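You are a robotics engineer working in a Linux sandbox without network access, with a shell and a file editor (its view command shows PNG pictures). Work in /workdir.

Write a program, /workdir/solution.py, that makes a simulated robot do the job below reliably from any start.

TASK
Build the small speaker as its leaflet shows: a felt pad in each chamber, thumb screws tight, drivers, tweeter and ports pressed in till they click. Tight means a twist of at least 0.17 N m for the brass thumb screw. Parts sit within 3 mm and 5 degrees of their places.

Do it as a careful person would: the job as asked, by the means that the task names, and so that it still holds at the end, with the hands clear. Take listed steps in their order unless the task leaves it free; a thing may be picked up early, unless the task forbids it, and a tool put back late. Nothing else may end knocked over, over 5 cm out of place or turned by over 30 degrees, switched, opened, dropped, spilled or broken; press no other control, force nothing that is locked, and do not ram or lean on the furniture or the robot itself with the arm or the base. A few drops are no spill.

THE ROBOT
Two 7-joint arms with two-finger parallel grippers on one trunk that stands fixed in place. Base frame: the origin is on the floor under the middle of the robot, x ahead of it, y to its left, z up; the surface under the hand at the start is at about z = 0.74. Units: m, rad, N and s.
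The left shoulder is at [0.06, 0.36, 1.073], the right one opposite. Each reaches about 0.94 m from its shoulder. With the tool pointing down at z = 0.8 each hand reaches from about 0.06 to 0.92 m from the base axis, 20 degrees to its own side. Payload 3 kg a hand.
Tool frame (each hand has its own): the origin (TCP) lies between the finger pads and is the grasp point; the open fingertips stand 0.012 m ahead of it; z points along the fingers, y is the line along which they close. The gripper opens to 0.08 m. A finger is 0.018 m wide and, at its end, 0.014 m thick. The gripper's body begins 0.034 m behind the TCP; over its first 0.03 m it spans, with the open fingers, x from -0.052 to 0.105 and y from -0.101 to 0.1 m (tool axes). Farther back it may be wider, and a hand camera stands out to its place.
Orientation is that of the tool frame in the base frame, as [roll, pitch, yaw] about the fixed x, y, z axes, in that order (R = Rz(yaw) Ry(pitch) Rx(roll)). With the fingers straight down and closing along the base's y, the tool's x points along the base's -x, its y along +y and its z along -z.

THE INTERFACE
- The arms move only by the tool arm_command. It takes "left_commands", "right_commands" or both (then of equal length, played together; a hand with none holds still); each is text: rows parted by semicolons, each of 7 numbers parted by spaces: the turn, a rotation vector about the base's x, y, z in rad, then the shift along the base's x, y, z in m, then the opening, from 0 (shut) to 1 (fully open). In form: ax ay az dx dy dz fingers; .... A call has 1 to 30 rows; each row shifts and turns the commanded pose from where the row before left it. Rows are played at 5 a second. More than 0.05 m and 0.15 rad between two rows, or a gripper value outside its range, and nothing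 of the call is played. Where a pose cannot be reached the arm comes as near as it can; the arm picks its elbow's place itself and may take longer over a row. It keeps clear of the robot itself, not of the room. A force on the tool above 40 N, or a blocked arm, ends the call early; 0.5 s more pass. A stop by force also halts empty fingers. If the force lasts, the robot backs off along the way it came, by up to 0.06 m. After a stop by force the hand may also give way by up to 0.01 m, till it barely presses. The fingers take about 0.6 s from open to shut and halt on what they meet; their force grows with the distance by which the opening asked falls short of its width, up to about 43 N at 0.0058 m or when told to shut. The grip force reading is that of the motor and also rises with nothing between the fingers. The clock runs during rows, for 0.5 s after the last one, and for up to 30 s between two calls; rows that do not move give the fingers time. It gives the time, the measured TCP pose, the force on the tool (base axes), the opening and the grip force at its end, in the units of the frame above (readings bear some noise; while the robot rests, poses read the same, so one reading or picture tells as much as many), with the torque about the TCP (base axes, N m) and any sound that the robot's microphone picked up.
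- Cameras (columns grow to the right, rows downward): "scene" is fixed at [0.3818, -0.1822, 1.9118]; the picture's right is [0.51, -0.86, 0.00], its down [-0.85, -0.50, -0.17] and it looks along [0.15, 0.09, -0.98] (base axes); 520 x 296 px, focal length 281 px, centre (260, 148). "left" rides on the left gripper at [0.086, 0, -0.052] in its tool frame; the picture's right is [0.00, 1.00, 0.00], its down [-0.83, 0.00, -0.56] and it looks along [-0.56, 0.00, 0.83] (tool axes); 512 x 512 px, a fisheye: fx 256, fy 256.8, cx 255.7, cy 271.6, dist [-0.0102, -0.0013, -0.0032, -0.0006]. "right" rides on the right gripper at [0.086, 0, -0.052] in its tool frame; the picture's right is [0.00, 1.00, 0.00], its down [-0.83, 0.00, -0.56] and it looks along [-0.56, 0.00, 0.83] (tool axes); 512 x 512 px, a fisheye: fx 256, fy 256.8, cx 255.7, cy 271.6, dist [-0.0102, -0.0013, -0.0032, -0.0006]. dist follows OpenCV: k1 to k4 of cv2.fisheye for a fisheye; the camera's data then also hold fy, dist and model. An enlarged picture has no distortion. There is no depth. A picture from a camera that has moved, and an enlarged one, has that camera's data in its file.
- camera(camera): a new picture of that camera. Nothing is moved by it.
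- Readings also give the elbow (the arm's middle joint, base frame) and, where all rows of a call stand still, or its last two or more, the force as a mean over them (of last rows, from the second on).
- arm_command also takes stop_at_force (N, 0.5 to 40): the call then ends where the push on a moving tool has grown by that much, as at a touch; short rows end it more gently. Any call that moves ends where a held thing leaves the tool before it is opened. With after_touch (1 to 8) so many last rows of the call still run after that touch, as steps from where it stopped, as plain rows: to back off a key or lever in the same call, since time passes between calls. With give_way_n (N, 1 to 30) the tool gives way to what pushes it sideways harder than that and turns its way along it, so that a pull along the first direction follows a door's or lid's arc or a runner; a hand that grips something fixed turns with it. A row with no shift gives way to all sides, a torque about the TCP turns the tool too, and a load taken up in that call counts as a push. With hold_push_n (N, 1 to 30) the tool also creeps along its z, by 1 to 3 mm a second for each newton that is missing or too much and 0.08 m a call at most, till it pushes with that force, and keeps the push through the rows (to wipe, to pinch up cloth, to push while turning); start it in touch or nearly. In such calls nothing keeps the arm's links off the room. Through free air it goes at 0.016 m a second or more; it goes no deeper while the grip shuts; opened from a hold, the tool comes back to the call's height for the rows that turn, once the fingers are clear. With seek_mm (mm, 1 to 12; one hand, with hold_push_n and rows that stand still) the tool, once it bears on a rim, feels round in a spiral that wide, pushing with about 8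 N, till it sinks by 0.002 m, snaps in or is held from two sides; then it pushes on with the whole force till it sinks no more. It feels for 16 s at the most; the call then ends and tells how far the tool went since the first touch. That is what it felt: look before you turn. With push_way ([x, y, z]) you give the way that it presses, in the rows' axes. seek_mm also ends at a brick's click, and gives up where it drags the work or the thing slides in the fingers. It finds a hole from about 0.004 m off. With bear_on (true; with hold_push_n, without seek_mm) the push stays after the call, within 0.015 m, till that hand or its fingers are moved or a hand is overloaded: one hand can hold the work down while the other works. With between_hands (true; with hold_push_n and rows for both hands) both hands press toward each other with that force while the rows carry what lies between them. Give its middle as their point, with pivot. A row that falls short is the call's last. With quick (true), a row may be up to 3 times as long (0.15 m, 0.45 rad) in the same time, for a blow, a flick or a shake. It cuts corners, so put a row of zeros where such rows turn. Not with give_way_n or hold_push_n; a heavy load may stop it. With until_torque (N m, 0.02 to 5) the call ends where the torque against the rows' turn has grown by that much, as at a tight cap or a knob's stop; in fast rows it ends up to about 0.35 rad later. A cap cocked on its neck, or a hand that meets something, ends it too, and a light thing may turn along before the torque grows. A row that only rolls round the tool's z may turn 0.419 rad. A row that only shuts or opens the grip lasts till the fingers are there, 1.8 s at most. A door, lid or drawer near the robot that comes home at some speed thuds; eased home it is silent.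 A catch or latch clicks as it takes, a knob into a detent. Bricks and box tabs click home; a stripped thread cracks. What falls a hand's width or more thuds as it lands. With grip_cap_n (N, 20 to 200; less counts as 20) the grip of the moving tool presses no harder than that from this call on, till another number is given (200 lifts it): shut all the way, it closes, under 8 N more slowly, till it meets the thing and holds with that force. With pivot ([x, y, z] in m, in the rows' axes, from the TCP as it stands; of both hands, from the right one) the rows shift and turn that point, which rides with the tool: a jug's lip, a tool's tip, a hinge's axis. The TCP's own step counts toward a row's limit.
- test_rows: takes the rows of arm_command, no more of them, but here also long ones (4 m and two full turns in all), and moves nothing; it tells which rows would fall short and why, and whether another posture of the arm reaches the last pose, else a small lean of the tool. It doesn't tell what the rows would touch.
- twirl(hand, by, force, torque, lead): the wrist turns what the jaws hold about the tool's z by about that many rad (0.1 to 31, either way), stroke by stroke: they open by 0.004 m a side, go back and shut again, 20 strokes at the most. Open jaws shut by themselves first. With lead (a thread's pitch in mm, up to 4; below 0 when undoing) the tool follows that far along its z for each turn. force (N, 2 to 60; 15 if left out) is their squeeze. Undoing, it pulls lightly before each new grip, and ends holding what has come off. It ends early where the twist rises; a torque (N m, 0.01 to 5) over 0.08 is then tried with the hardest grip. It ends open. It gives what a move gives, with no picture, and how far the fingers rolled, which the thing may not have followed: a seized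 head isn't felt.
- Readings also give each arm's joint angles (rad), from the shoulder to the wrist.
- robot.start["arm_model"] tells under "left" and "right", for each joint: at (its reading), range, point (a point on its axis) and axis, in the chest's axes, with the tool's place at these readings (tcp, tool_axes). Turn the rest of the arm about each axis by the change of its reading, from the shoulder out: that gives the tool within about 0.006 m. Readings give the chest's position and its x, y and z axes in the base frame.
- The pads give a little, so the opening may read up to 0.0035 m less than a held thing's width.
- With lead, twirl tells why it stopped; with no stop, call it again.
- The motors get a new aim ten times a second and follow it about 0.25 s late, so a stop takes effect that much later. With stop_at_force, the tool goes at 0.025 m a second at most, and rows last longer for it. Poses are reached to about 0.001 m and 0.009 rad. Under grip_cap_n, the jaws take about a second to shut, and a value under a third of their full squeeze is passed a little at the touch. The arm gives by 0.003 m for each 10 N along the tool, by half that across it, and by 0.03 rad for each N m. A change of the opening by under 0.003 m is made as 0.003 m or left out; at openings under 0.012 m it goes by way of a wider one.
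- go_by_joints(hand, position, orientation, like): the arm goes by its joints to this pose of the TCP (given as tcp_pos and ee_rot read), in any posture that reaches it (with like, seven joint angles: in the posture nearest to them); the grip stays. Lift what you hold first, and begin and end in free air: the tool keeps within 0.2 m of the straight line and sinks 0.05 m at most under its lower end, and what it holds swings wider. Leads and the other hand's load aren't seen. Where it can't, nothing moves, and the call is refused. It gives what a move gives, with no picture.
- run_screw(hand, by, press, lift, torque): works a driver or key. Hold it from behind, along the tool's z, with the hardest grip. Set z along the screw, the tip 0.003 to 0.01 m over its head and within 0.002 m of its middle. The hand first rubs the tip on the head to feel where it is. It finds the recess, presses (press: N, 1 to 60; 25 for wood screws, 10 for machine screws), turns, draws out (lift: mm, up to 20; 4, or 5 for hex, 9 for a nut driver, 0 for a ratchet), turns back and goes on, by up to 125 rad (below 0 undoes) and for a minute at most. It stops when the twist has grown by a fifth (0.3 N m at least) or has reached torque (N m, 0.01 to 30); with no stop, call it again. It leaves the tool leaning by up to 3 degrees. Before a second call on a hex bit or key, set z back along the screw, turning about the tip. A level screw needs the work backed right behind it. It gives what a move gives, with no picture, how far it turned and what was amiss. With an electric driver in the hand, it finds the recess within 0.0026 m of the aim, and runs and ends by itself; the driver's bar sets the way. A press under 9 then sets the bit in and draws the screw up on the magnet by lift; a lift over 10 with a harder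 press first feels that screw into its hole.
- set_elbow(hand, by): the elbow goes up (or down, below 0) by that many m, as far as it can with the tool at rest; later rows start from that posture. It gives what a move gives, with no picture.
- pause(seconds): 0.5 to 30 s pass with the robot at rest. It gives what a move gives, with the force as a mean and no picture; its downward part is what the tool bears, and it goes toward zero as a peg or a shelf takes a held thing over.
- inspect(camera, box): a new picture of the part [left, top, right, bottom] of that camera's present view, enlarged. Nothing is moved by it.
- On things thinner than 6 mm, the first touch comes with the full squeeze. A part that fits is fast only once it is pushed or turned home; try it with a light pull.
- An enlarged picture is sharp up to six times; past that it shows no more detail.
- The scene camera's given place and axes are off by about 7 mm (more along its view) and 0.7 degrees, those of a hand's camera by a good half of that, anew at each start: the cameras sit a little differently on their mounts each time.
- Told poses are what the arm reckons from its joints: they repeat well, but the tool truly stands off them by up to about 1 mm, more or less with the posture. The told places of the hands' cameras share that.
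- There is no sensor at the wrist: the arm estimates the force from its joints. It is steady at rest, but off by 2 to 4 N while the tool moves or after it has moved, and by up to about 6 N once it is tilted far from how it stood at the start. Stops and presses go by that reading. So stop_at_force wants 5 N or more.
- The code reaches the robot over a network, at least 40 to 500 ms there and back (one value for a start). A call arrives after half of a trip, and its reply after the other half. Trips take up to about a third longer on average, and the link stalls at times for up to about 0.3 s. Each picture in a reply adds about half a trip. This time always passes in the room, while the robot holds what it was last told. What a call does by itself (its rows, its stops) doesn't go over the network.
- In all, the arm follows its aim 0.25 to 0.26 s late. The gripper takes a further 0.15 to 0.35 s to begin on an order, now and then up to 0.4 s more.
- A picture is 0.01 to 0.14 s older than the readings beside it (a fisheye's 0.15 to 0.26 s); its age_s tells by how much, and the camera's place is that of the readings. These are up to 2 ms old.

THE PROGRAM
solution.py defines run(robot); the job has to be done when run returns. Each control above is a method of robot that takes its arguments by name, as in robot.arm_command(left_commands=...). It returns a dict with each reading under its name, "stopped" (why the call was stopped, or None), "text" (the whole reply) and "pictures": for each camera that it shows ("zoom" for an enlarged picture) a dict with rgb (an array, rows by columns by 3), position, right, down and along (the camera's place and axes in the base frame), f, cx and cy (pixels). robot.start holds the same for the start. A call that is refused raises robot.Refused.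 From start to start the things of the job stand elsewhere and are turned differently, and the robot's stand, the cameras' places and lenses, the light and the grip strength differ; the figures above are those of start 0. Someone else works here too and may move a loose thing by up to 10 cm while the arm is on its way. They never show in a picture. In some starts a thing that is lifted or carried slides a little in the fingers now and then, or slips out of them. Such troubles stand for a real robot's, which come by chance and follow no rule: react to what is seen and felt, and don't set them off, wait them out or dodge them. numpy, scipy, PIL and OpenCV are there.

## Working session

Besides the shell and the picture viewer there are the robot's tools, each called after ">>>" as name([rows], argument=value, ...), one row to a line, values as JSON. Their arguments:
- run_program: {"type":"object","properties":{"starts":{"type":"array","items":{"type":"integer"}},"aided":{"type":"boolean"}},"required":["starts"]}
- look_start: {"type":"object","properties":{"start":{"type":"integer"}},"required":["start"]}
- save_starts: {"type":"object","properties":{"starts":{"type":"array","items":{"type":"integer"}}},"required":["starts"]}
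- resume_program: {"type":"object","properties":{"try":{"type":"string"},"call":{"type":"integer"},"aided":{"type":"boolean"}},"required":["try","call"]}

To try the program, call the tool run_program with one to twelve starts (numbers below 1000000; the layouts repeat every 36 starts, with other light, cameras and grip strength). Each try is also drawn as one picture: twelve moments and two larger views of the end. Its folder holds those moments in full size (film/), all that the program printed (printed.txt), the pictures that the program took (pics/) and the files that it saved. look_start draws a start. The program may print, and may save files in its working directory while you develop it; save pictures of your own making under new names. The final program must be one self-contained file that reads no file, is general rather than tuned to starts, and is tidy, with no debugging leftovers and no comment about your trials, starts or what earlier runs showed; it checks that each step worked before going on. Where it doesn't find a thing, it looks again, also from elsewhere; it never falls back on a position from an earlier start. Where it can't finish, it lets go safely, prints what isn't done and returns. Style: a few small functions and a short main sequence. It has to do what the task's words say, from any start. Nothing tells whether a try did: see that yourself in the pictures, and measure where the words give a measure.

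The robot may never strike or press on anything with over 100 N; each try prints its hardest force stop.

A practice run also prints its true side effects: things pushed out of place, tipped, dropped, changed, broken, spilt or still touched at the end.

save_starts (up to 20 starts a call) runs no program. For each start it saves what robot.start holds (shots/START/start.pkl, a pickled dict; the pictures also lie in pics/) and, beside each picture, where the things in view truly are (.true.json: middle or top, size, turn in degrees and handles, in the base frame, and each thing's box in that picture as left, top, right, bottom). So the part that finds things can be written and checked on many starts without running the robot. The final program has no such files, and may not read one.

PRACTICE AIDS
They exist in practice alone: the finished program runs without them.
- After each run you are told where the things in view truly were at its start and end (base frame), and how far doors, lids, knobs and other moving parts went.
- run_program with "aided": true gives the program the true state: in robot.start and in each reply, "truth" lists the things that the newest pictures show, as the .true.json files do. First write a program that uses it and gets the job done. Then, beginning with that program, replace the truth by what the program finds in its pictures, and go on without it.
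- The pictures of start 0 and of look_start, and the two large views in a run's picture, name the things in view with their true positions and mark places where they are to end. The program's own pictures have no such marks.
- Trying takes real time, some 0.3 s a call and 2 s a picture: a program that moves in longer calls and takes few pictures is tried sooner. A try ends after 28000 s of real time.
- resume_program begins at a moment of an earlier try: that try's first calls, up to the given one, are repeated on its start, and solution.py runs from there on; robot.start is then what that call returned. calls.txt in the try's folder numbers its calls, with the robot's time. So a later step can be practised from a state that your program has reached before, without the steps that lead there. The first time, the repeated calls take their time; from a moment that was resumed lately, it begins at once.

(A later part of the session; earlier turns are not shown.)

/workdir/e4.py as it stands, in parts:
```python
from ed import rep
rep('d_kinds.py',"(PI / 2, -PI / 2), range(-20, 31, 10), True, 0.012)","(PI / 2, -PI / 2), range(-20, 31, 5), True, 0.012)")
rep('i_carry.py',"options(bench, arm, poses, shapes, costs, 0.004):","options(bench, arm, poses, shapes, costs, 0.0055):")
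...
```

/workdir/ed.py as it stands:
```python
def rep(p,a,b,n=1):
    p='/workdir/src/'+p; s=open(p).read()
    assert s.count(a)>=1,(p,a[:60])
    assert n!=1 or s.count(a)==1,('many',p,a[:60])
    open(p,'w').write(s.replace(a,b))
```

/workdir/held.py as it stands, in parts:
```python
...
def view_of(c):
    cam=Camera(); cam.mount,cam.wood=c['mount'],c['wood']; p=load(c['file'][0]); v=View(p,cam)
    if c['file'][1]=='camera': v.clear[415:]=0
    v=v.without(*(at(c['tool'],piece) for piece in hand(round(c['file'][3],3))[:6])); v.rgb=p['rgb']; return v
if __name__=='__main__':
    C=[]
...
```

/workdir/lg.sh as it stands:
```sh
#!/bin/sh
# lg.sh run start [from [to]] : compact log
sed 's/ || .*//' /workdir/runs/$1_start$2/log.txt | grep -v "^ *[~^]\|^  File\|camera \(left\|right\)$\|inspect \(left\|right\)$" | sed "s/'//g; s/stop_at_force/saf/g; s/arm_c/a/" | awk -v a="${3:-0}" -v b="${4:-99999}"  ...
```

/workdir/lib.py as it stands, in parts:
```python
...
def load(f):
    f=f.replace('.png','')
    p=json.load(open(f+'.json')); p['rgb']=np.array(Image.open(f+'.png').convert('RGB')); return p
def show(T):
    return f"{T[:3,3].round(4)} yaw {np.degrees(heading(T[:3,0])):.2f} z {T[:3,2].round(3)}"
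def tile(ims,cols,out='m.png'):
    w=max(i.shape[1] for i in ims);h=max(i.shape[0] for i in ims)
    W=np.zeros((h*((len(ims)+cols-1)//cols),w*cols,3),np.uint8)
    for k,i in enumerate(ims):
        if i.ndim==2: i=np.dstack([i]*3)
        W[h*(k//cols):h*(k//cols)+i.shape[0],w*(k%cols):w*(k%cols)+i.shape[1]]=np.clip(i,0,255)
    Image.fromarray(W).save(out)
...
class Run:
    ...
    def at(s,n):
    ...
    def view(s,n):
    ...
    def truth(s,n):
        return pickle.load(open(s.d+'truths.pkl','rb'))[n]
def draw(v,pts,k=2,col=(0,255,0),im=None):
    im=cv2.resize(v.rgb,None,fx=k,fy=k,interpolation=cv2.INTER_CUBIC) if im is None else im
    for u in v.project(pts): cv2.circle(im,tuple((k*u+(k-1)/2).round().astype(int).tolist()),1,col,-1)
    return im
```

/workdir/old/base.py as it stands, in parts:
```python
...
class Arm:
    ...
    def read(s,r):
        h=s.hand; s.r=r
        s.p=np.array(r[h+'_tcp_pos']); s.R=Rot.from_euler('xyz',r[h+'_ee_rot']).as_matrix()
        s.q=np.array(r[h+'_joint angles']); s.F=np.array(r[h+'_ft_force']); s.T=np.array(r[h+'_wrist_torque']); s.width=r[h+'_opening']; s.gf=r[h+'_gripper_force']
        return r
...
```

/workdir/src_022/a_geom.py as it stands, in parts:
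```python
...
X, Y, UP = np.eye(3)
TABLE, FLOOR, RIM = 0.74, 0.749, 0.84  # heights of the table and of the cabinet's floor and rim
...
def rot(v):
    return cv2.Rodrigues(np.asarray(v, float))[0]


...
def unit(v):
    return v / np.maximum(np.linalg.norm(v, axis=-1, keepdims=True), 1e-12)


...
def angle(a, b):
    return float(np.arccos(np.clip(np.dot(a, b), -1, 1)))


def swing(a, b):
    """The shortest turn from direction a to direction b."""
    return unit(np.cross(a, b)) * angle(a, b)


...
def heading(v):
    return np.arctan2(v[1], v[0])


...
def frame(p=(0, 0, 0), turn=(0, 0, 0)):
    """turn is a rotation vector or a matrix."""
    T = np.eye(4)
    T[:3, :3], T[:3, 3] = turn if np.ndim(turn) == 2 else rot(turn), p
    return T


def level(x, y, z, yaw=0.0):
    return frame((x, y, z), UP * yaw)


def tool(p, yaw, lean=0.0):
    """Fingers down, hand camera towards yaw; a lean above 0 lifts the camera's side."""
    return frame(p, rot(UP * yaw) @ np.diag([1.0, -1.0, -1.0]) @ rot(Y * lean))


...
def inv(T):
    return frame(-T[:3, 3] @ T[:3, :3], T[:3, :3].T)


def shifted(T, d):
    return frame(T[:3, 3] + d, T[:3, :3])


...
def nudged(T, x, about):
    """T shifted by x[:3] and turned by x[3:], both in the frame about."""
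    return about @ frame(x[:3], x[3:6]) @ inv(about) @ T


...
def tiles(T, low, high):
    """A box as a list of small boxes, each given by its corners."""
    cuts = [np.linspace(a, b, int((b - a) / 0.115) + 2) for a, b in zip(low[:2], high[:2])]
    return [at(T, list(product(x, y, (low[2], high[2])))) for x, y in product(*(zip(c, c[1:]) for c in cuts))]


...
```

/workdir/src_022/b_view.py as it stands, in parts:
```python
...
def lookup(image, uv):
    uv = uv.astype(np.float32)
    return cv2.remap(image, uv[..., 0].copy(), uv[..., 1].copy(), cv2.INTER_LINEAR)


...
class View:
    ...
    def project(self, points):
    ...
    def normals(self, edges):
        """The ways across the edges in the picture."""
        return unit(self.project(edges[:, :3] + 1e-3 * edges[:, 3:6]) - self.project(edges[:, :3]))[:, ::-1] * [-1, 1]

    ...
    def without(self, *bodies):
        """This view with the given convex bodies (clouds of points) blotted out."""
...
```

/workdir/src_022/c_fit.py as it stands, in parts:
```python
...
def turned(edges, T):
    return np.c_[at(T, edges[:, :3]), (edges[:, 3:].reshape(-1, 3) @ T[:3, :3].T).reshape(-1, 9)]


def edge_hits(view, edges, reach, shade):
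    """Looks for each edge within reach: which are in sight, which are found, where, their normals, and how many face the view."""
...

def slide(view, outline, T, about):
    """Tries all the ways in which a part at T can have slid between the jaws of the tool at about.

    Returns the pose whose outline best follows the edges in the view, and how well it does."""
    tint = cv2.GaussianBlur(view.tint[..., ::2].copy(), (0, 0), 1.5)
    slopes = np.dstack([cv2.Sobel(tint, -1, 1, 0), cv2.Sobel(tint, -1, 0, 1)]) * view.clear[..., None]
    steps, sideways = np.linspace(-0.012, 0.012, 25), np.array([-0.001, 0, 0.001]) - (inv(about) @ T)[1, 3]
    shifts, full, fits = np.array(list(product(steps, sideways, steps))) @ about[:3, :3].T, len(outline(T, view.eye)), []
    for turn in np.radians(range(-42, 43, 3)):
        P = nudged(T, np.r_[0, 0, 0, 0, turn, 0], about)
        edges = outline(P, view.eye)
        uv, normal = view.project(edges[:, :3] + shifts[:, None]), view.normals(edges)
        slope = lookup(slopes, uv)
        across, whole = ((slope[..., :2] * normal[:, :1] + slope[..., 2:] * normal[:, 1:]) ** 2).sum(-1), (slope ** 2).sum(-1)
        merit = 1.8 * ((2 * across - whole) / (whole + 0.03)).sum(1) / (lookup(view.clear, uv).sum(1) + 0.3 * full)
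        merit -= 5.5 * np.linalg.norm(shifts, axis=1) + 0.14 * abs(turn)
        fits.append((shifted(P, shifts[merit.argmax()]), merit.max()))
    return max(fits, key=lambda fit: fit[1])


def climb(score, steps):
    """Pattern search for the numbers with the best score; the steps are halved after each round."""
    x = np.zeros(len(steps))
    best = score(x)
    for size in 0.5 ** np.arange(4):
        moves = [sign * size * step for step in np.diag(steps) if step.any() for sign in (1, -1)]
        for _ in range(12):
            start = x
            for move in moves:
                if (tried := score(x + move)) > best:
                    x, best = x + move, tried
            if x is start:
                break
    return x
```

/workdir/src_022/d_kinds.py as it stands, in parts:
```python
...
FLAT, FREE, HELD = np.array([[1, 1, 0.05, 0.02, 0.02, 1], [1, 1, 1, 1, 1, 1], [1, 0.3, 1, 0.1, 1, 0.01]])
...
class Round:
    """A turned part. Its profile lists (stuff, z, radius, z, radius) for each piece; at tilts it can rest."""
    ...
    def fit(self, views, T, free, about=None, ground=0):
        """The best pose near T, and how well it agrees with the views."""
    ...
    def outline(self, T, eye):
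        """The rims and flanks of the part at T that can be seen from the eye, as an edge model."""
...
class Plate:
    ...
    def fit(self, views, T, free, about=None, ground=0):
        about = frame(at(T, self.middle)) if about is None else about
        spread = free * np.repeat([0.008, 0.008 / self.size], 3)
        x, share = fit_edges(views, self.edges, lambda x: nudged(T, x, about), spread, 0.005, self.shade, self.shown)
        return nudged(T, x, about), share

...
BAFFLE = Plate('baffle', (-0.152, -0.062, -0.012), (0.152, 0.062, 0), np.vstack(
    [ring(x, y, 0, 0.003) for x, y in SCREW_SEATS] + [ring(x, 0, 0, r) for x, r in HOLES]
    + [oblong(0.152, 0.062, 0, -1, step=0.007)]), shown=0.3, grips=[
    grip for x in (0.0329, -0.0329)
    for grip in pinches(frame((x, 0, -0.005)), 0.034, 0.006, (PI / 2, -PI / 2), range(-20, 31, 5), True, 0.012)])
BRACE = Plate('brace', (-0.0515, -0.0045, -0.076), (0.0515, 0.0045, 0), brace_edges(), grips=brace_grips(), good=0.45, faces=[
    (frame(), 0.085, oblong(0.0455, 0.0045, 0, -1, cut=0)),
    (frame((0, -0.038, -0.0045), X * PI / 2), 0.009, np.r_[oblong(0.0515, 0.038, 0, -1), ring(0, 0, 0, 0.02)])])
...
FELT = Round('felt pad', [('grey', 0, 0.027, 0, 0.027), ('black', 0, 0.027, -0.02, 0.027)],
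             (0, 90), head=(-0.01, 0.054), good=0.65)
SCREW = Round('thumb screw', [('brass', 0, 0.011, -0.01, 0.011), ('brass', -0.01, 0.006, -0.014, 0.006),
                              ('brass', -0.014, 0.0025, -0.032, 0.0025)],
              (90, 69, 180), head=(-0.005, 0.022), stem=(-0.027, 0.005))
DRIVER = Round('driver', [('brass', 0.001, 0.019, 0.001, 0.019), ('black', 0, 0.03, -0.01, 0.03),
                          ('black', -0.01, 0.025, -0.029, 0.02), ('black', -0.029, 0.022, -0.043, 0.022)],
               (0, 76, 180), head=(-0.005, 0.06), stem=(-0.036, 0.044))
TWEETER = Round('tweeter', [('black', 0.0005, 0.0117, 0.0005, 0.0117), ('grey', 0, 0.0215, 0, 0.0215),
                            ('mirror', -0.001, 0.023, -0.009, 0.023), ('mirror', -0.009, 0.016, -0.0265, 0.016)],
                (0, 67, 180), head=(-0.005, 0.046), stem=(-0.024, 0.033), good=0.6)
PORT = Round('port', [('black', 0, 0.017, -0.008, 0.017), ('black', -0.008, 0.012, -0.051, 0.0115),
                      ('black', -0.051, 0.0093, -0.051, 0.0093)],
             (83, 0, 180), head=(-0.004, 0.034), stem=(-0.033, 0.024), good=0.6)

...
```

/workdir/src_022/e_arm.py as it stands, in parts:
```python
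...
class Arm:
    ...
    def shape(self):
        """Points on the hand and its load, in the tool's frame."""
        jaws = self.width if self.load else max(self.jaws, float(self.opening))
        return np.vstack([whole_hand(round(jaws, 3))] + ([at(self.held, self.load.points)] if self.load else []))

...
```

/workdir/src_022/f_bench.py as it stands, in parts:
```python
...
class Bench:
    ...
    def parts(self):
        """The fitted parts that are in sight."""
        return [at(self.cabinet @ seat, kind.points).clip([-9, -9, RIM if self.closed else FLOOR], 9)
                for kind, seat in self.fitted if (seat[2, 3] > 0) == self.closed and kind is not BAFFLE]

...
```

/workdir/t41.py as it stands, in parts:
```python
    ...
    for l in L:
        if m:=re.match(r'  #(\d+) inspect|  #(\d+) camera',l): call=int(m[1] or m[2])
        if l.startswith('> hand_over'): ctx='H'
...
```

```bash
cd /workdir && cat > t64.py <<'E'
from lib import *
def sights(run,start):
    r=Run(run,start); out=[]; n=0
    for l in r.log:
        if m:=re.match(r'  #(\d+) camera',l): n=int(m[1])
        if m:=re.match(r'  fit sight baffle merit (\S+)',l):
            if not out or out[-1][0]!=n: out.append((n,float(m[1])))
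    return r,out
if __name__=='__main__':
  r,S=sights(22,2); print(S); ims=[]
  for n,m in [S[i] for i in (14,21,23,25)]:
    b=r.at(n); v=r.view(n); w=v.without(*b.parts()); old=level(*b.cabinet[:2,3],RIM,heading(b.cabinet[:3,0]))
    T,mm=BAFFLE.fit([w],old,FLAT); e=turned(BAFFLE.edges,T); seen,ok,uv,nn,_=edge_hits(w,e,0.0015,'light')
    good=ok&(np.abs(((w.project(e[:,:3])-uv)*nn).sum(1))<1)
    im=draw(v,e[good,:3],k=2); im=draw(v,e[seen&~good,:3],col=(255,0,0),im=im); im=(im*cv2.resize(0.5+0.5*w.clear,None,fx=2,fy=2)[...,None]).astype(np.uint8); ims.append(im[100:830,100:930]); print(n,m,mm,seen.sum(),good.sum())
  tile(ims,2)
E
python3 t64.py
```

```text
[(207, 1.0), (213, 0.91), (254, 0.98), (261, 0.9), (363, 1.0), (370, 0.91), (406, 0.98), (412, 0.91), (437, 1.0), (443, 0.84), (463, 0.86), (469, 0.85), (489, 0.82), (496, 0.77), (527, 0.53), (531, 0.54), (535, 0.55), (542, 0.55), (627, 0.55), (634, 0.5), (638, 0.55), (646, 0.62), (690, 0.75), (697, 0.67), (704, 0.91), (711, 0.68), (755, 0.99), (762, 0.61), (769, 0.98), (776, 0.79)]
527 0.53 0.7028112449799198 83 70
646 0.62 0.6325301204819277 81 63
697 0.67 0.8942307692307693 104 93
711 0.68 0.8846153846153846 104 92
```

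View /workdir/m.png

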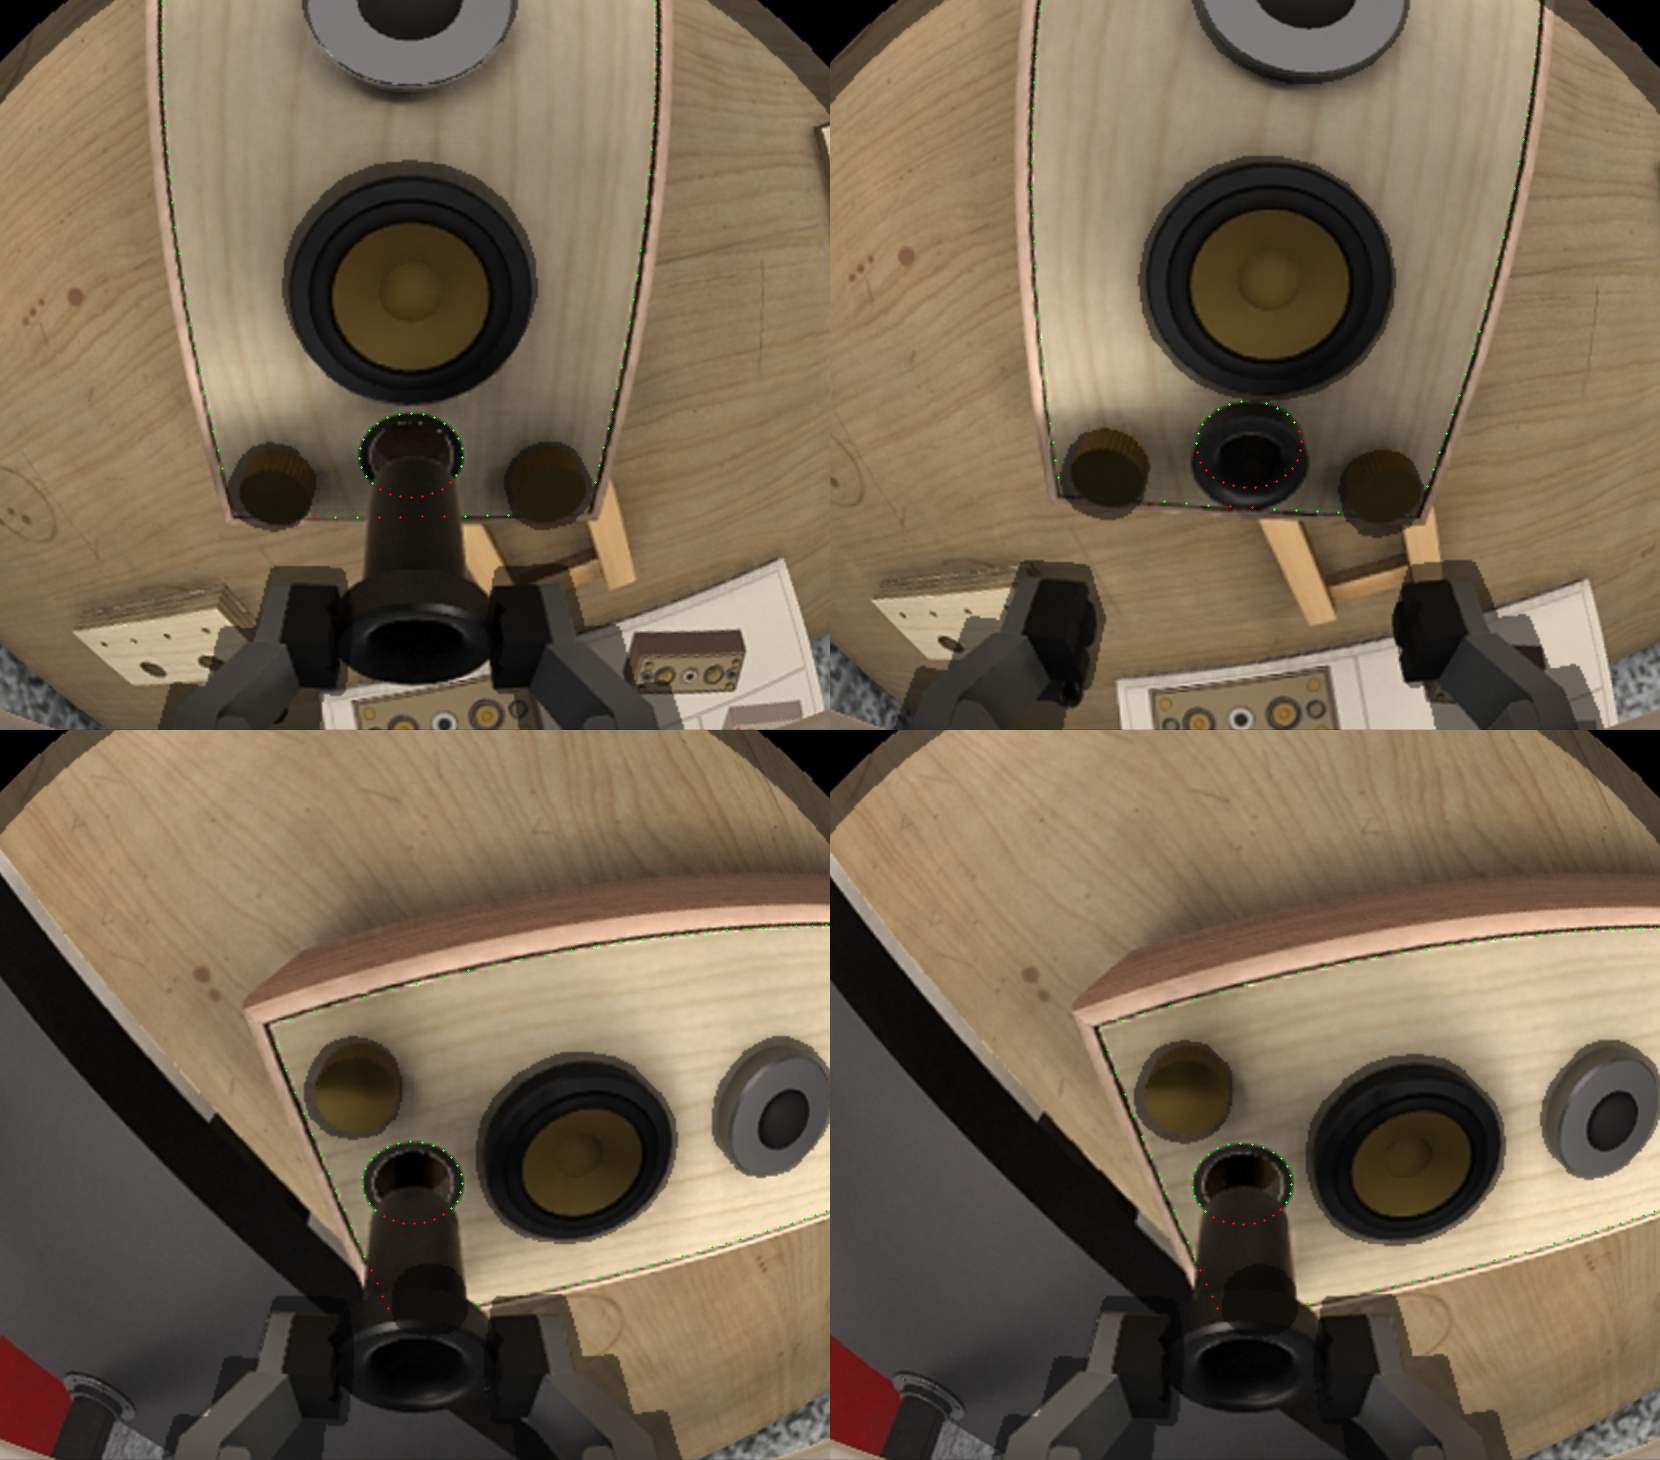

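```bash
cd /workdir && cat > t65.py <<'E'
from lib import *
K={k.name:k for k in (BRACE,FELT,BAFFLE,SCREW,DRIVER,TWEETER,PORT)}
def cases(run,start):
    r=Run(run,start); out=[]; n=0; held=None; kind=None; seat=None
    for l in r.log:
        if m:=re.match(r'  #(\d+) camera',l): n=int(m[1])
        if m:=re.match(r'> fetch ===== (.*?) \(',l): kind=K[m[1]]
        if m:=re.match(r'< (grasp|check_load) .*held \[(.*?)\] z \[(.*?)\]',l):
            p,z=(np.array(m[i].split(),float) for i in (2,3)); z=unit(z); x=unit(np.cross(Y,z)); held=frame(p,np.c_[x,np.cross(z,x),z])
        if l.startswith('> finished'): held=None
        if m:=re.match(r'  fit sight baffle merit (\S+)',l):
            if not out or out[-1][0]!=n: out.append((n,float(m[1]),kind,held))
    return r,out
R={}
for s in (0,2,11,12,16,17):
    r,C=cases(22,s); rows=[]
    for n,m,kind,held in C:
        b=r.at(n); v=r.view(n); w=v.without(*b.parts()); t=[t for t in r.truth(n) if 'baffle' in t['name']]
        if not t: continue
        t=t[0]; old=level(*t['centre'][:2],RIM,heading(b.cabinet[:3,0]))@level(0.002,-0.001,0)
        P=None if held is None else v.tool@held
        box=w if P is None else w.without(*tiles(P,kind.points.min(0),kind.points.max(0))); hull=w if P is None else w.without(at(P,kind.points))
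        row=[v.arm.side=='left']
        for view,zs in ((box,.05),(hull,.05),(hull,.02),(hull,.005)):
            T,mm=BAFFLE.fit([view],old,FLAT*[1,1,zs/.05,1,1,1]); near=at(inv(T),v.tool[:3,3])*[1,1,0]
            Tt=level(*t['centre'][:2],RIM,heading(T[:3,0]))
            row+=[mm,*(1000*(at(T,near)-at(Tt,near)))]
        rows.append(row)
    rows=np.array(rows)
    for side in (0,1):
        q=rows[rows[:,0]==side][:,1:].reshape(-1,4,4)
        if len(q)<3: continue
        off=np.median(q[:,:,1:],0); e=q[:,:,1:]-off; R.setdefault('e',[]).append(e); R.setdefault('m',[]).append(q[:,:,0])
        print(s,'RL'[side],len(q),'off',off[2].round(1),flush=True)
e=np.vstack(R['e']); m=np.vstack(R['m']); d=np.linalg.norm(e[:,:,:2],axis=2)
print('lateral rms',np.sqrt((d**2).mean(0)).round(2),'max',d.max(0).round(1),'z max',np.abs(e[:,:,2]).max(0).round(1),'merit min',np.sort(m,0)[:5].round(2).T)
E
time python3 t65.py
```

```text
0 R 14 off [ 0.5 -0.5  0.1]
0 L 14 off [ 1.6  0.9 -0. ]
2 R 8 off [-0.6 -0.3 -0. ]
2 L 22 off [ 1.8 -1.  -0.2]
11 R 6 off [-0.3  0.4 -0.3]
11 L 14 off [-2.6 -1.  -0.1]
12 R 8 off [ 1.6 -1.  -0.1]
12 L 21 off [ 2.  -1.6 -0.2]
16 R 4 off [-0.1  0.1 -0.1]
16 L 15 off [-1. -1.  0.]
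17 R 10 off [-0.1  0.8 -0. ]
17 L 12 off [ 0.8  1.5 -0.4]
lateral rms [0.96 0.94 0.88 0.87] max [4.6 4.6 4.6 4.7] z max [4.2 4.2 0.9 0.4] merit min [[0.49 0.5  0.51 0.53 0.54]
 [0.47 0.6  0.62 0.62 0.63]
 [0.47 0.58 0.62 0.62 0.63]
 [0.47 0.55 0.6  0.62 0.62]]
real	0m31.061s
user	0m30.626s
sys	0m0.320s
```

```bash
cd /workdir && python3 - <<'E'
s=open('t65.py').read()
s=s.replace("row=[v.arm.side=='left']","row=[v.arm.side=='left']; N.append((s,n,kind.name,held is not None,v.arm.side=='left'))").replace("R={}","R={};N=[]")
s=s.replace("        print(s,'RL'","        for nn,ee,mm in zip([x for x in N if x[0]==s and x[4]==side],e,q[:,:,0]):\n            if np.linalg.norm(ee[2,:2])>1.6 or mm[2]<.64: print(nn,ee[2].round(1),mm.round(2))\n        0 and print(s,'RL'")
open('t65.py','w').write(s)
E
python3 t65.py
```

```text
(2, 406, 'thumb screw', True, True) [-4.6  0.5  0.1] [0.49 0.47 0.47 0.47]
(2, 634, 'port', True, True) [-0.   0.7 -0.2] [0.5  0.62 0.62 0.62]
(2, 638, 'port', True, True) [0.  0.7 0. ] [0.51 0.62 0.62 0.62]
(2, 646, 'port', False, True) [-0.3  0.5  0.1] [0.63 0.63 0.63 0.63]
(12, 401, 'thumb screw', True, True) [0.  0.3 0.4] [0.65 0.64 0.63 0.6 ]
(12, 415, 'thumb screw', True, True) [ 0.7 -0.1  0.5] [0.62 0.6  0.58 0.55]
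(12, 638, 'port', True, True) [ 0.6  3.9 -0.2] [0.75 0.78 0.8  0.8 ]
(12, 645, 'port', False, True) [ 0.5  3.9 -0.5] [0.72 0.72 0.73 0.74]
lateral rms [0.96 0.94 0.88 0.87] max [4.6 4.6 4.6 4.7] z max [4.2 4.2 0.9 0.4] merit min [[0.49 0.5  0.51 0.53 0.54]
 [0.47 0.6  0.62 0.62 0.63]
 [0.47 0.58 0.62 0.62 0.63]
 [0.47 0.55 0.6  0.62 0.62]]
```

```bash
cd /workdir && W=200 ./lg.sh 022 12 600 790 | grep "fit sight\|fit hover\|#6[34][0-9] a.*saf\|#6[34][0-9] a.*hold" | cut -c1-190;  W=200 ./lg.sh 022 12 401 416 | grep "fit sight\|fit hover\|saf\|hold" | cut -c1-190; cat > t66.py <<'E'
from lib import *
r=Run(22,12); ims=[]
for n in (415,638):
    b=r.at(n); v=r.view(n); w=v.without(*b.parts()); t=[t for t in r.truth(n) if 'baffle' in t['name']][0]; old=level(*t['centre'][:2],RIM,heading(b.cabinet[:3,0]))@level(0.002,-0.001,0)
    T,mm=BAFFLE.fit([w],old,FLAT); e=turned(BAFFLE.edges,T); seen,ok,uv,nn,_=edge_hits(w,e,0.0015,'light')
    good=ok&(np.abs(((w.project(e[:,:3])-uv)*nn).sum(1))<1)
    im=draw(v,e[good,:3],k=2); im=draw(v,e[seen&~good,:3],col=(255,0,0),im=im); ims.append(im[60:830,100:930]); print(n,mm,seen.sum(),good.sum(),show(T),t['centre'])
tile(ims,2)
E
python3 t66.py
```

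```text
  fit sight baffle merit 0.76 moved [-0.2 -0.5 -0.6] turned [-0.1  0.1  0.2] [err [ 1.3 -1.  -0.6] true tilt 0 yaw 92.0]
  fit hover tweeter merit 0.87 moved [-0.   0.4 -0. ] turned [0. 0. 0.] [err [ 1.3  0.4 -0.9] true tilt 0 yaw -144.0]
  #630 a8 t2507.3 L p[0.4204,-0.0976,0.8805] F[-1.2,-0.5,0.7] w0.0538 q7 -2.377 {saf: 8} 
  fit sight baffle merit 0.75 moved [ 1.4 -1.1 -0.6] turned [0.  0.1 0.5] [err [ 2.8 -2.1 -0.6] true tilt 0 yaw 92.0]
  #641 a14 t2535.2 L p[0.5731,0.1647,0.8904] F[-0.8,0.1,0.6] w0.0326 q7 0.578 {saf: 8} [stopped in row 5 (left hand): TOUCH]
  #642 a2 t2554.0 L p[0.5759,0.165,0.861] F[-0.4,1.2,1.9] w0.0323 q7 0.557 {hold_push_n: 8,seek_mm: 4,push_way: [0,0,-1]} [the left tool went since the first touch: [0.0024,0.0005,-0.0294],s
  fit sight baffle merit 0.84 moved [-0.1 -1.1 -0.8] turned [0.  0.1 0.1] [err [ 2.7 -2.2 -0.8] true tilt 0 yaw 92.0]
  fit hover port merit 0.85 moved [ 1.5  0.1 -0. ] turned [0. 0. 0.] [err [ 2.8 -1.7 -3.3] true tilt 0 yaw 2.0]
  #648 a11 t2565.3 L p[0.5777,0.1629,0.8626] F[-0.1,0.4,2.3] w0.0 q7 0.557 {saf: 6} [stopped in row 8 (left hand): TOUCH]
  #649 a10 t2568.4 L p[0.5779,0.1628,0.8624] F[-4.1,1.9,12.4] w0.0 q7 0.557 {hold_push_n: 12} 
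  #404 a8 t1512.3 L p[0.5366,0.1663,0.8771] F[0.6,0.5,1.2] w0.0208 q7 1.239 {saf: 8} [stopped in row 4 (left hand): TOUCH]
  #405 a2 t1530.0 L p[0.5358,0.1657,0.8754] F[3.1,0.5,8.3] w0.0208 q7 1.267 {hold_push_n: 8,seek_mm: 4,push_way: [0,0,-1]} [the left tool went since the first touch: [-0.0007,-0.0005,-0.0018
  #406 a6 t1531.6 L p[0.5352,0.1668,0.8752] F[-0.2,1.1,0.8] w0.0208 q7 1.246 {saf: 8} [stopped in row 3 (left hand): TOUCH]
  fit sight baffle merit 0.78 moved [ 0.  -0.2  0.2] turned [-0.1  0.  -0.2] [err [ 1.7 -1.4  0.2] true tilt 0 yaw 91.0]
  #411 a8 t1540.0 L p[0.5352,0.1657,0.8765] F[0.5,1.7,2.8] w0.0208 q7 2.037 {saf: 8} [stopped in row 4 (left hand): TOUCH]
  #412 a2 t1557.7 L p[0.5352,0.1653,0.8764] F[-1.6,0.7,10.7] w0.0205 q7 2.037 {hold_push_n: 8,seek_mm: 4,push_way: [0,0,-1]} [the left tool went since the first touch: [-0.0002,-0.0002,-0.00
  #413 a7 t1559.4 L p[0.5357,0.1662,0.8764] F[-0.5,1.0,2.9] w0.0208 q7 2.032 {saf: 8} [stopped in row 3 (left hand): TOUCH]
  fit sight baffle merit 0.62 moved [ 0.4 -0.3  0.7] turned [-0.1 -0.1  0.3] [err [ 2.1 -1.7  0.7] true tilt 0 yaw 91.0]
415 0.6037735849056604 159 98 [0.5872 0.0383 0.8407] yaw 91.85 z [-0.001  0.002  1.   ] [0.585, 0.04, 0.834]
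638 0.6916666666666667 120 83 [0.5806 0.0414 0.8393] yaw 91.94 z [ 0.001 -0.     1.   ] [0.578, 0.039, 0.834]
```

View /workdir/m.png

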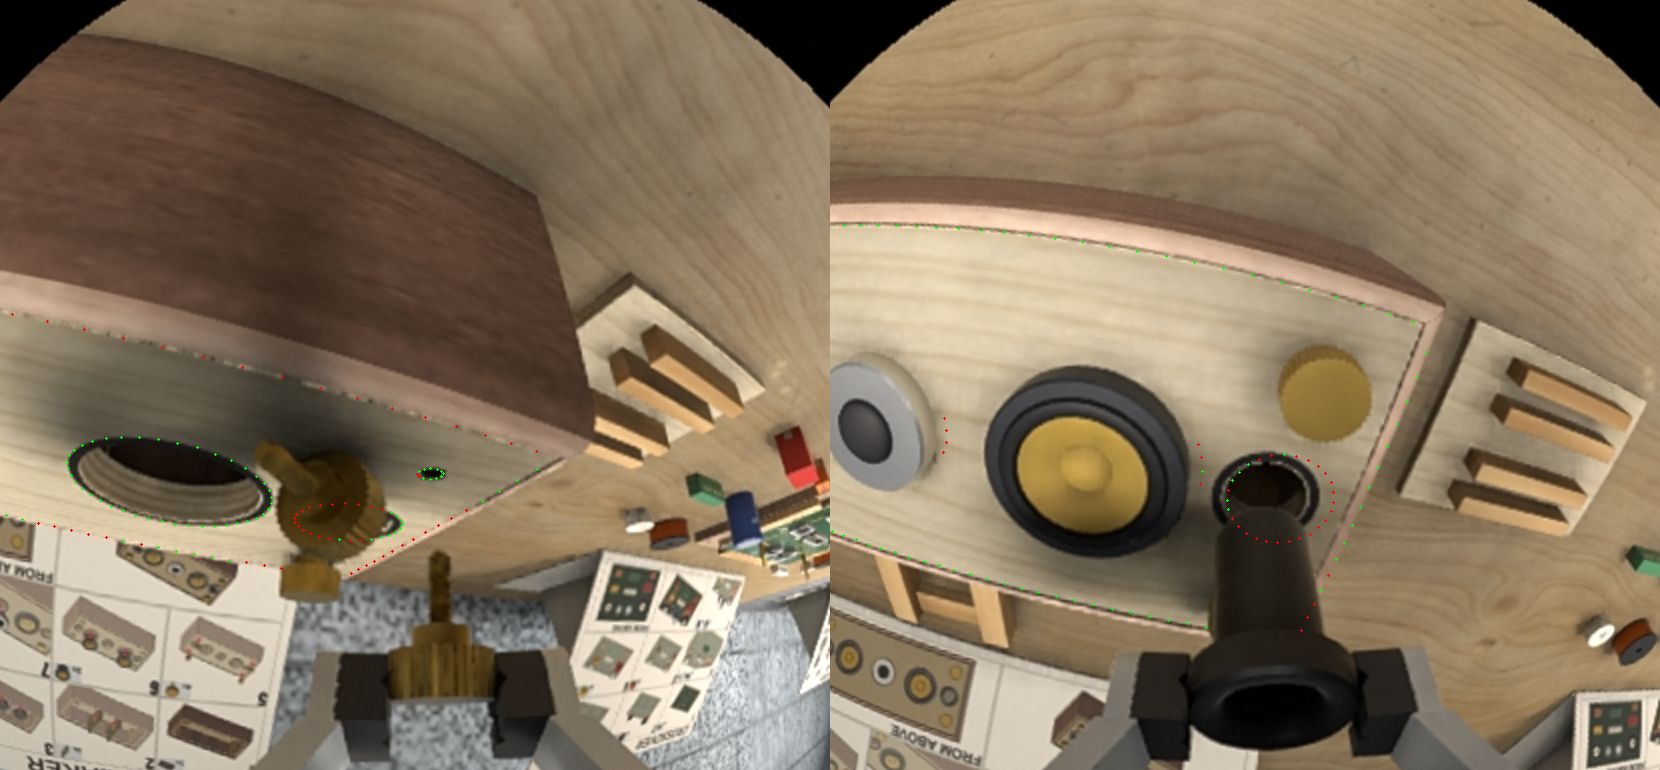

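```bash
cd /workdir && python3 - <<'E'
from ed import rep
s=open('src/c_fit.py').read()
a=s.index("def slide("); b=s.index("def climb(")
s=s[:a]+'''def slide(view, outline, T, about):
    """Tries all the ways in which a part at T can have slid between the jaws of the tool at about.

    Returns the pose whose outline best follows the edges in the view, and how well it does."""
    tint = cv2.GaussianBlur(view.tint[..., ::2].copy(), (0, 0), 2.5)
    slopes = np.dstack([cv2.Sobel(tint, -1, 1, 0), cv2.Sobel(tint, -1, 0, 1)]) * view.clear[..., None]
    full = len(outline(T, view.eye))

    def merits(shifts, turn):
        edges = outline(nudged(T, np.r_[0, 0, 0, 0, turn, 0], about), view.eye)
        uv, normal = view.project(edges[:, :3] + (shifts @ about[:3, :3].T)[:, None]), view.normals(edges)
        slope = lookup(slopes, uv)
        across, whole = ((slope[..., :2] * normal[:, :1] + slope[..., 2:] * normal[:, 1:]) ** 2).sum(-1), (slope ** 2).sum(-1)
        merit = 1.8 * ((2 * across - whole) / (whole + 0.022)).sum(1) / (lookup(view.clear, uv).sum(1) + 0.3 * full)
        return merit - 5.5 * np.linalg.norm(shifts[:, ::2], axis=1) - 0.14 * abs(turn)

    shift, turn = -Y * (inv(about) @ T)[1, 3], 0
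    for far, aside, wide, n, m in ((0.012, 0.0024, 0.73, 25, 29), (0.0015, 0.0008, 0.05, 10, 7)):
        steps, turns = np.linspace(-far, far, n), turn + np.linspace(-wide, wide, m)
        shifts = shift + np.array(list(product(steps, np.linspace(-aside, aside, 5), steps)))
        table = np.array([merits(shifts, turn) for turn in turns])
        i, j = np.unravel_index(table.argmax(), table.shape)
        turn, shift = turns[i], shifts[j]
    return nudged(T, np.r_[shift, 0, turn, 0], about), table.max()


'''+s[b:]
open('src/c_fit.py','w').write(s)
rep('d_kinds.py',"""SCREW = Round('thumb screw', [('brass', 0, 0.011, -0.01, 0.011), ('brass', -0.01, 0.006, -0.014, 0.006),
                              ('brass', -0.014, 0.0025, -0.032, 0.0025)],
              (90, 69, 180), head=(-0.005, 0.022), stem=(-0.027, 0.005))""","""SCREW = Round('thumb screw', [('brass', 0, 0.0105, -0.011, 0.0105), ('brass', -0.011, 0.0065, -0.0148, 0.0065),
                              ('brass', -0.0148, 0.0024, -0.031, 0.0024)],
              (90, 69, 180), head=(-0.005, 0.022), stem=(-0.0265, 0.005), good=0.55)""")
E
cat > t67.py <<'E'
from held import *
name=sys.argv[1]
C=[c for c in pickle.load(open('held.pkl','rb')) if c['kind']==name and c['ctx']=='I' and c['tilt']<4 and c['run']>=21]
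def slopes_of(v,s):
    t=cv2.GaussianBlur(v.tint[...,::2].copy(),(0,0),s); return np.dstack([cv2.Sobel(t,-1,1,0),cv2.Sobel(t,-1,0,1)])*v.clear[...,None]*s/1.5
def merit(v,sl,e,g0=0.25):
    uv,n=v.project(e[None,:,:3]),v.normals(e); s=lookup(sl,uv)[0]
    a=np.linalg.norm(s[:,:2]*n[:,:1]+s[:,2:]*n[:,1:],axis=1)
    return (a/(a+g0)).sum()/(lookup(v.clear,uv).sum()+5)
def kind(p): 
    rh,hh,r1,r2,L,ri=p
    return Round('s',[('black',0,rh,-hh,rh),('black',-hh,r1,-L,r2),('black',-L,ri,-L,ri)],(0,),(0,0))
V=[]
for c in C:
    v=view_of(c); T=c['tool']@c['held']; T=frame(at(c['tool'],c['truth']),rot(swing(T[:3,2],UP))@T[:3,:3]); V.append((c,v,slopes_of(v,2.5),T))
print(len(V))
def fitall(p,V):
    k=kind(p); ms=[];xs=[]
    for c,v,sl,T in V:
        T=shifted(T,UP*p[4]/2); e=k.outline(T,v.eye)
        about=frame(T[:3,3],c['tool'][:3,:3])
        f=lambda x: merit(v,sl,turned(e,nudged(np.eye(4),x,about)))-0.01*(x[4]/0.03)**2
        x=max((x0+climb(lambda x:f(x0+x),np.array([.001,.001,.001,0,.02,0])) for x0 in [np.r_[a*.002*np.array([-.8,0,.6]),0,0,0] for a in (-1,0,1)]),key=f); ms.append(f(x)); xs.append(x)
    xs=np.array(xs)*1000
    return np.mean(ms)-0.004*np.sum(np.median(xs,0)[[0]]**2),xs
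if __name__=='__main__':
  p=np.array([.0165,.008,.0117,.0112,.0495,.009]); V=V[::2]
  best,xs=fitall(p,V); print(p,best,np.median(xs,0).round(1),xs.std(0).round(1),flush=True)
  for it in range(3):
    for i,d in ((4,.001),(1,.0005),(0,.0003),(2,.0003),(3,.0003),(5,.0005)):
        for sg in (1,-1):
            while True:
                q=p.copy(); q[i]+=sg*d/(it+1); m,xs=fitall(q,V)
                if m>best: p,best=q,m; last=(p*1000,round(best,4),np.median(xs,0).round(1),xs.std(0).round(1))
                else: break
    print(*last,flush=True)
E
time python3 t67.py port
```

```text
25
[0.0165 0.008  0.0117 0.0112 0.0495 0.009 ] 0.7399379717506295 [ 0.6  0.2 -1.4  0.  -5.   0. ] [ 0.8  0.8  1.6  0.  15.4  0. ]
[16.5  8.5 11.7 11.2 50.5  9. ] 0.7418 [ 0.1  0.2 -0.9  0.  -7.5  0. ] [ 0.8  0.9  1.6  0.  16.9  0. ]
[16.5   8.25 11.85 11.2  50.5   9.  ] 0.7432 [ -0.    0.4  -0.9   0.  -10.    0. ] [ 0.7  0.8  1.6  0.  16.3  0. ]
[16.5   8.25 11.85 11.2  50.5   9.  ] 0.7432 [ -0.    0.4  -0.9   0.  -10.    0. ] [ 0.7  0.8  1.6  0.  16.3  0. ]
real	0m19.594s
user	0m19.490s
sys	0m0.280s
```

```bash
cd /workdir && python3 - <<'E'
from ed import rep
rep('d_kinds.py',"""PORT = Round('port', [('black', 0, 0.017, -0.008, 0.017), ('black', -0.008, 0.012, -0.051, 0.0115),
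                      ('black', -0.051, 0.0093, -0.051, 0.0093)],
             (83, 0, 180), head=(-0.004, 0.034), stem=(-0.033, 0.024), good=0.6)""","""PORT = Round('port', [('black', 0, 0.0165, -0.0082, 0.0165), ('black', -0.0082, 0.0118, -0.0503, 0.0112),
                      ('black', -0.0503, 0.009, -0.0503, 0.009)],
             (83, 0, 180), head=(-0.004, 0.034), stem=(-0.033, 0.024), good=0.72)""")
E
cat > t68.py <<'E'
from held import *
name,ctx=sys.argv[1],sys.argv[2]
C=[c for c in pickle.load(open('held.pkl','rb')) if c['kind'].endswith(name) and c['ctx'] in ctx and c['run']>=21]
k=K[C[0]['kind']]
def err(c,T): return np.r_[(at(inv(c['tool'])@T,k.middle)-c['truth'])*1000, np.degrees(angle(T[:3,2],UP))-c['tilt']]
R=[]
for c in C:
    v=view_of(c); T=c['tool']@c['held']; T1,m=slide(v,k.outline,T,c['tool']); R.append(np.r_[err(c,T),err(c,T1),m,1000*(inv(c["tool"])@T1)[1,3]])
R=np.array(R); bad=(np.linalg.norm(R[:,4:7],axis=1)>2.5)|(np.abs(R[:,7])>5)
print(sys.argv[1:],'n',len(R),'bad',bad.sum(),'mean',R[~bad,4:8].mean(0).round(1),'sd',R[~bad,4:8].std(0).round(1),'good merits',np.percentile(R[~bad,8],[0,10,50]).round(2))
for c,r in list(zip(np.array(C)[bad],R[bad]))[:14]: print('  ',c['run'],c['start'],c['call'],c['ctx'],r[:4].round().astype(int),r[4:8].round().astype(int),r[8].round(2))
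E
(time python3 t68.py port I; python3 t68.py port H) & (python3 t68.py driver I;  python3 t68.py tweeter I); wait
```

```text
['driver', 'I'] n 18 bad 0 mean [-1.2  0.2  0.2  0.7] sd [0.6 0.5 0.4 1. ] good merits [1.12 1.13 1.17]
['port', 'I'] n 34 bad 7 mean [-0.6  0.3 -0.4 -0. ] sd [1.  0.7 0.8 1.3] good merits [0.86 0.93 0.98]
   21 6 799 I [  3  -1 -11 -11] [-3  0  2 -1] 0.95
   22 11 577 I [-4  0  9  1] [-3 -1  5  2] 1.05
   22 16 465 I [-3  1  2 -1] [-2  2  4  0] 1.04
   22 16 472 I [ -7   1   7 -12] [-3  1  4 -1] 0.99
   22 2 543 I [-2  0  5  0] [-2  0  1  1] 1.04
   22 2 698 I [-6 -2  8  0] [-4 -1  6  1] 0.96
   22 2 712 I [-7 -2  9  0] [-3 -1  6  1] 0.95
['tweeter', 'I'] n 10 bad 1 mean [-1.1  0.5 -0.4  0.5] sd [0.7 0.6 0.5 0.9] good merits [0.93 0.99 1.06]
   22 1 590 I [ 138  429 -141  -66] [ 130  427 -135  -57] 0.52
['port', 'H'] n 32 bad 16 mean [ 0.6  0.2 -1.1  0.7] sd [0.9 0.5 0.6 1. ] good merits [0.92 0.96 1.05]
   21 13 727 H [-1 -1  1  0] [ 4  0 -3  2] 1.0
   21 13 812 H [ -3   0  -8 -29] [ 1  0 -3 -2] 1.03
   21 13 910 H [ 2  1  1 -2] [ 2  0 -2  0] 0.98
   21 13 977 H [ 0 -1  1 -1] [ 2  0 -2  1] 1.04
   21 6 673 H [ 7  0 -1 -5] [ 4 -1 -2  3] 0.94
   21 6 987 H [0 0 0 0] [ 2 -1 -2  1] 0.96
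   21 6 1098 H [-1  0  1  0] [ 2 -1 -3  1] 0.95
   21 6 1151 H [ 0  0  0 -2] [ 2  0 -2  1] 0.98
   21 6 1205 H [ 7 -1 -2  0] [ 5  0 -3  2] 0.99
   21 6 1258 H [ 3 -2 -1 -1] [ 4  0 -3  4] 0.94
   22 0 660 H [ 7  1  0 -1] [ 4  1 -3  1] 0.96
   22 12 627 H [ 3  2  1 -1] [ 2  2 -1  3] 1.03
   22 16 526 H [1 0 0 0] [ 2  0 -2  0] 1.06
   22 17 543 H [ 4  1  1 -1] [ 3  0 -2  4] 1.01
real	0m55.973s
user	0m50.878s
sys	0m4.428s
```

```bash
cd /workdir && cat > t69.py <<'E'
from held import *
C=pickle.load(open('held.pkl','rb')); ims=[]
for it in sys.argv[1:]:
    a,b,n=map(int,it.split('/')); c=[c for c in C if (c['run'],c['start'],c['call'])==(a,b,n)][0]; k=K[c['kind']]
    v=view_of(c); T=c['tool']@c['held']; T1,m=slide(v,k.outline,T,c['tool'])
    Tt=shifted(T1,at(c['tool'],c['truth'])-at(T1,k.middle))
    v.rgb=(255*(v.rgb/255.)**0.6).astype(np.uint8); kk=max(1,round(760/v.rgb.shape[0]))
    im=draw(v,k.outline(T1,v.eye)[:,:3],k=kk); im=draw(v,k.outline(Tt,v.eye)[:,:3],k=kk,col=(255,0,0),im=im); ims.append(cv2.resize(im,(760,760))); print(v.rgb.shape)
tile(ims,2)
E
python3 t69.py 22/2/698 22/16/526 22/11/577 22/0/660
```

```text
(512, 512, 3)
(512, 512, 3)
(512, 512, 3)
(512, 512, 3)
```

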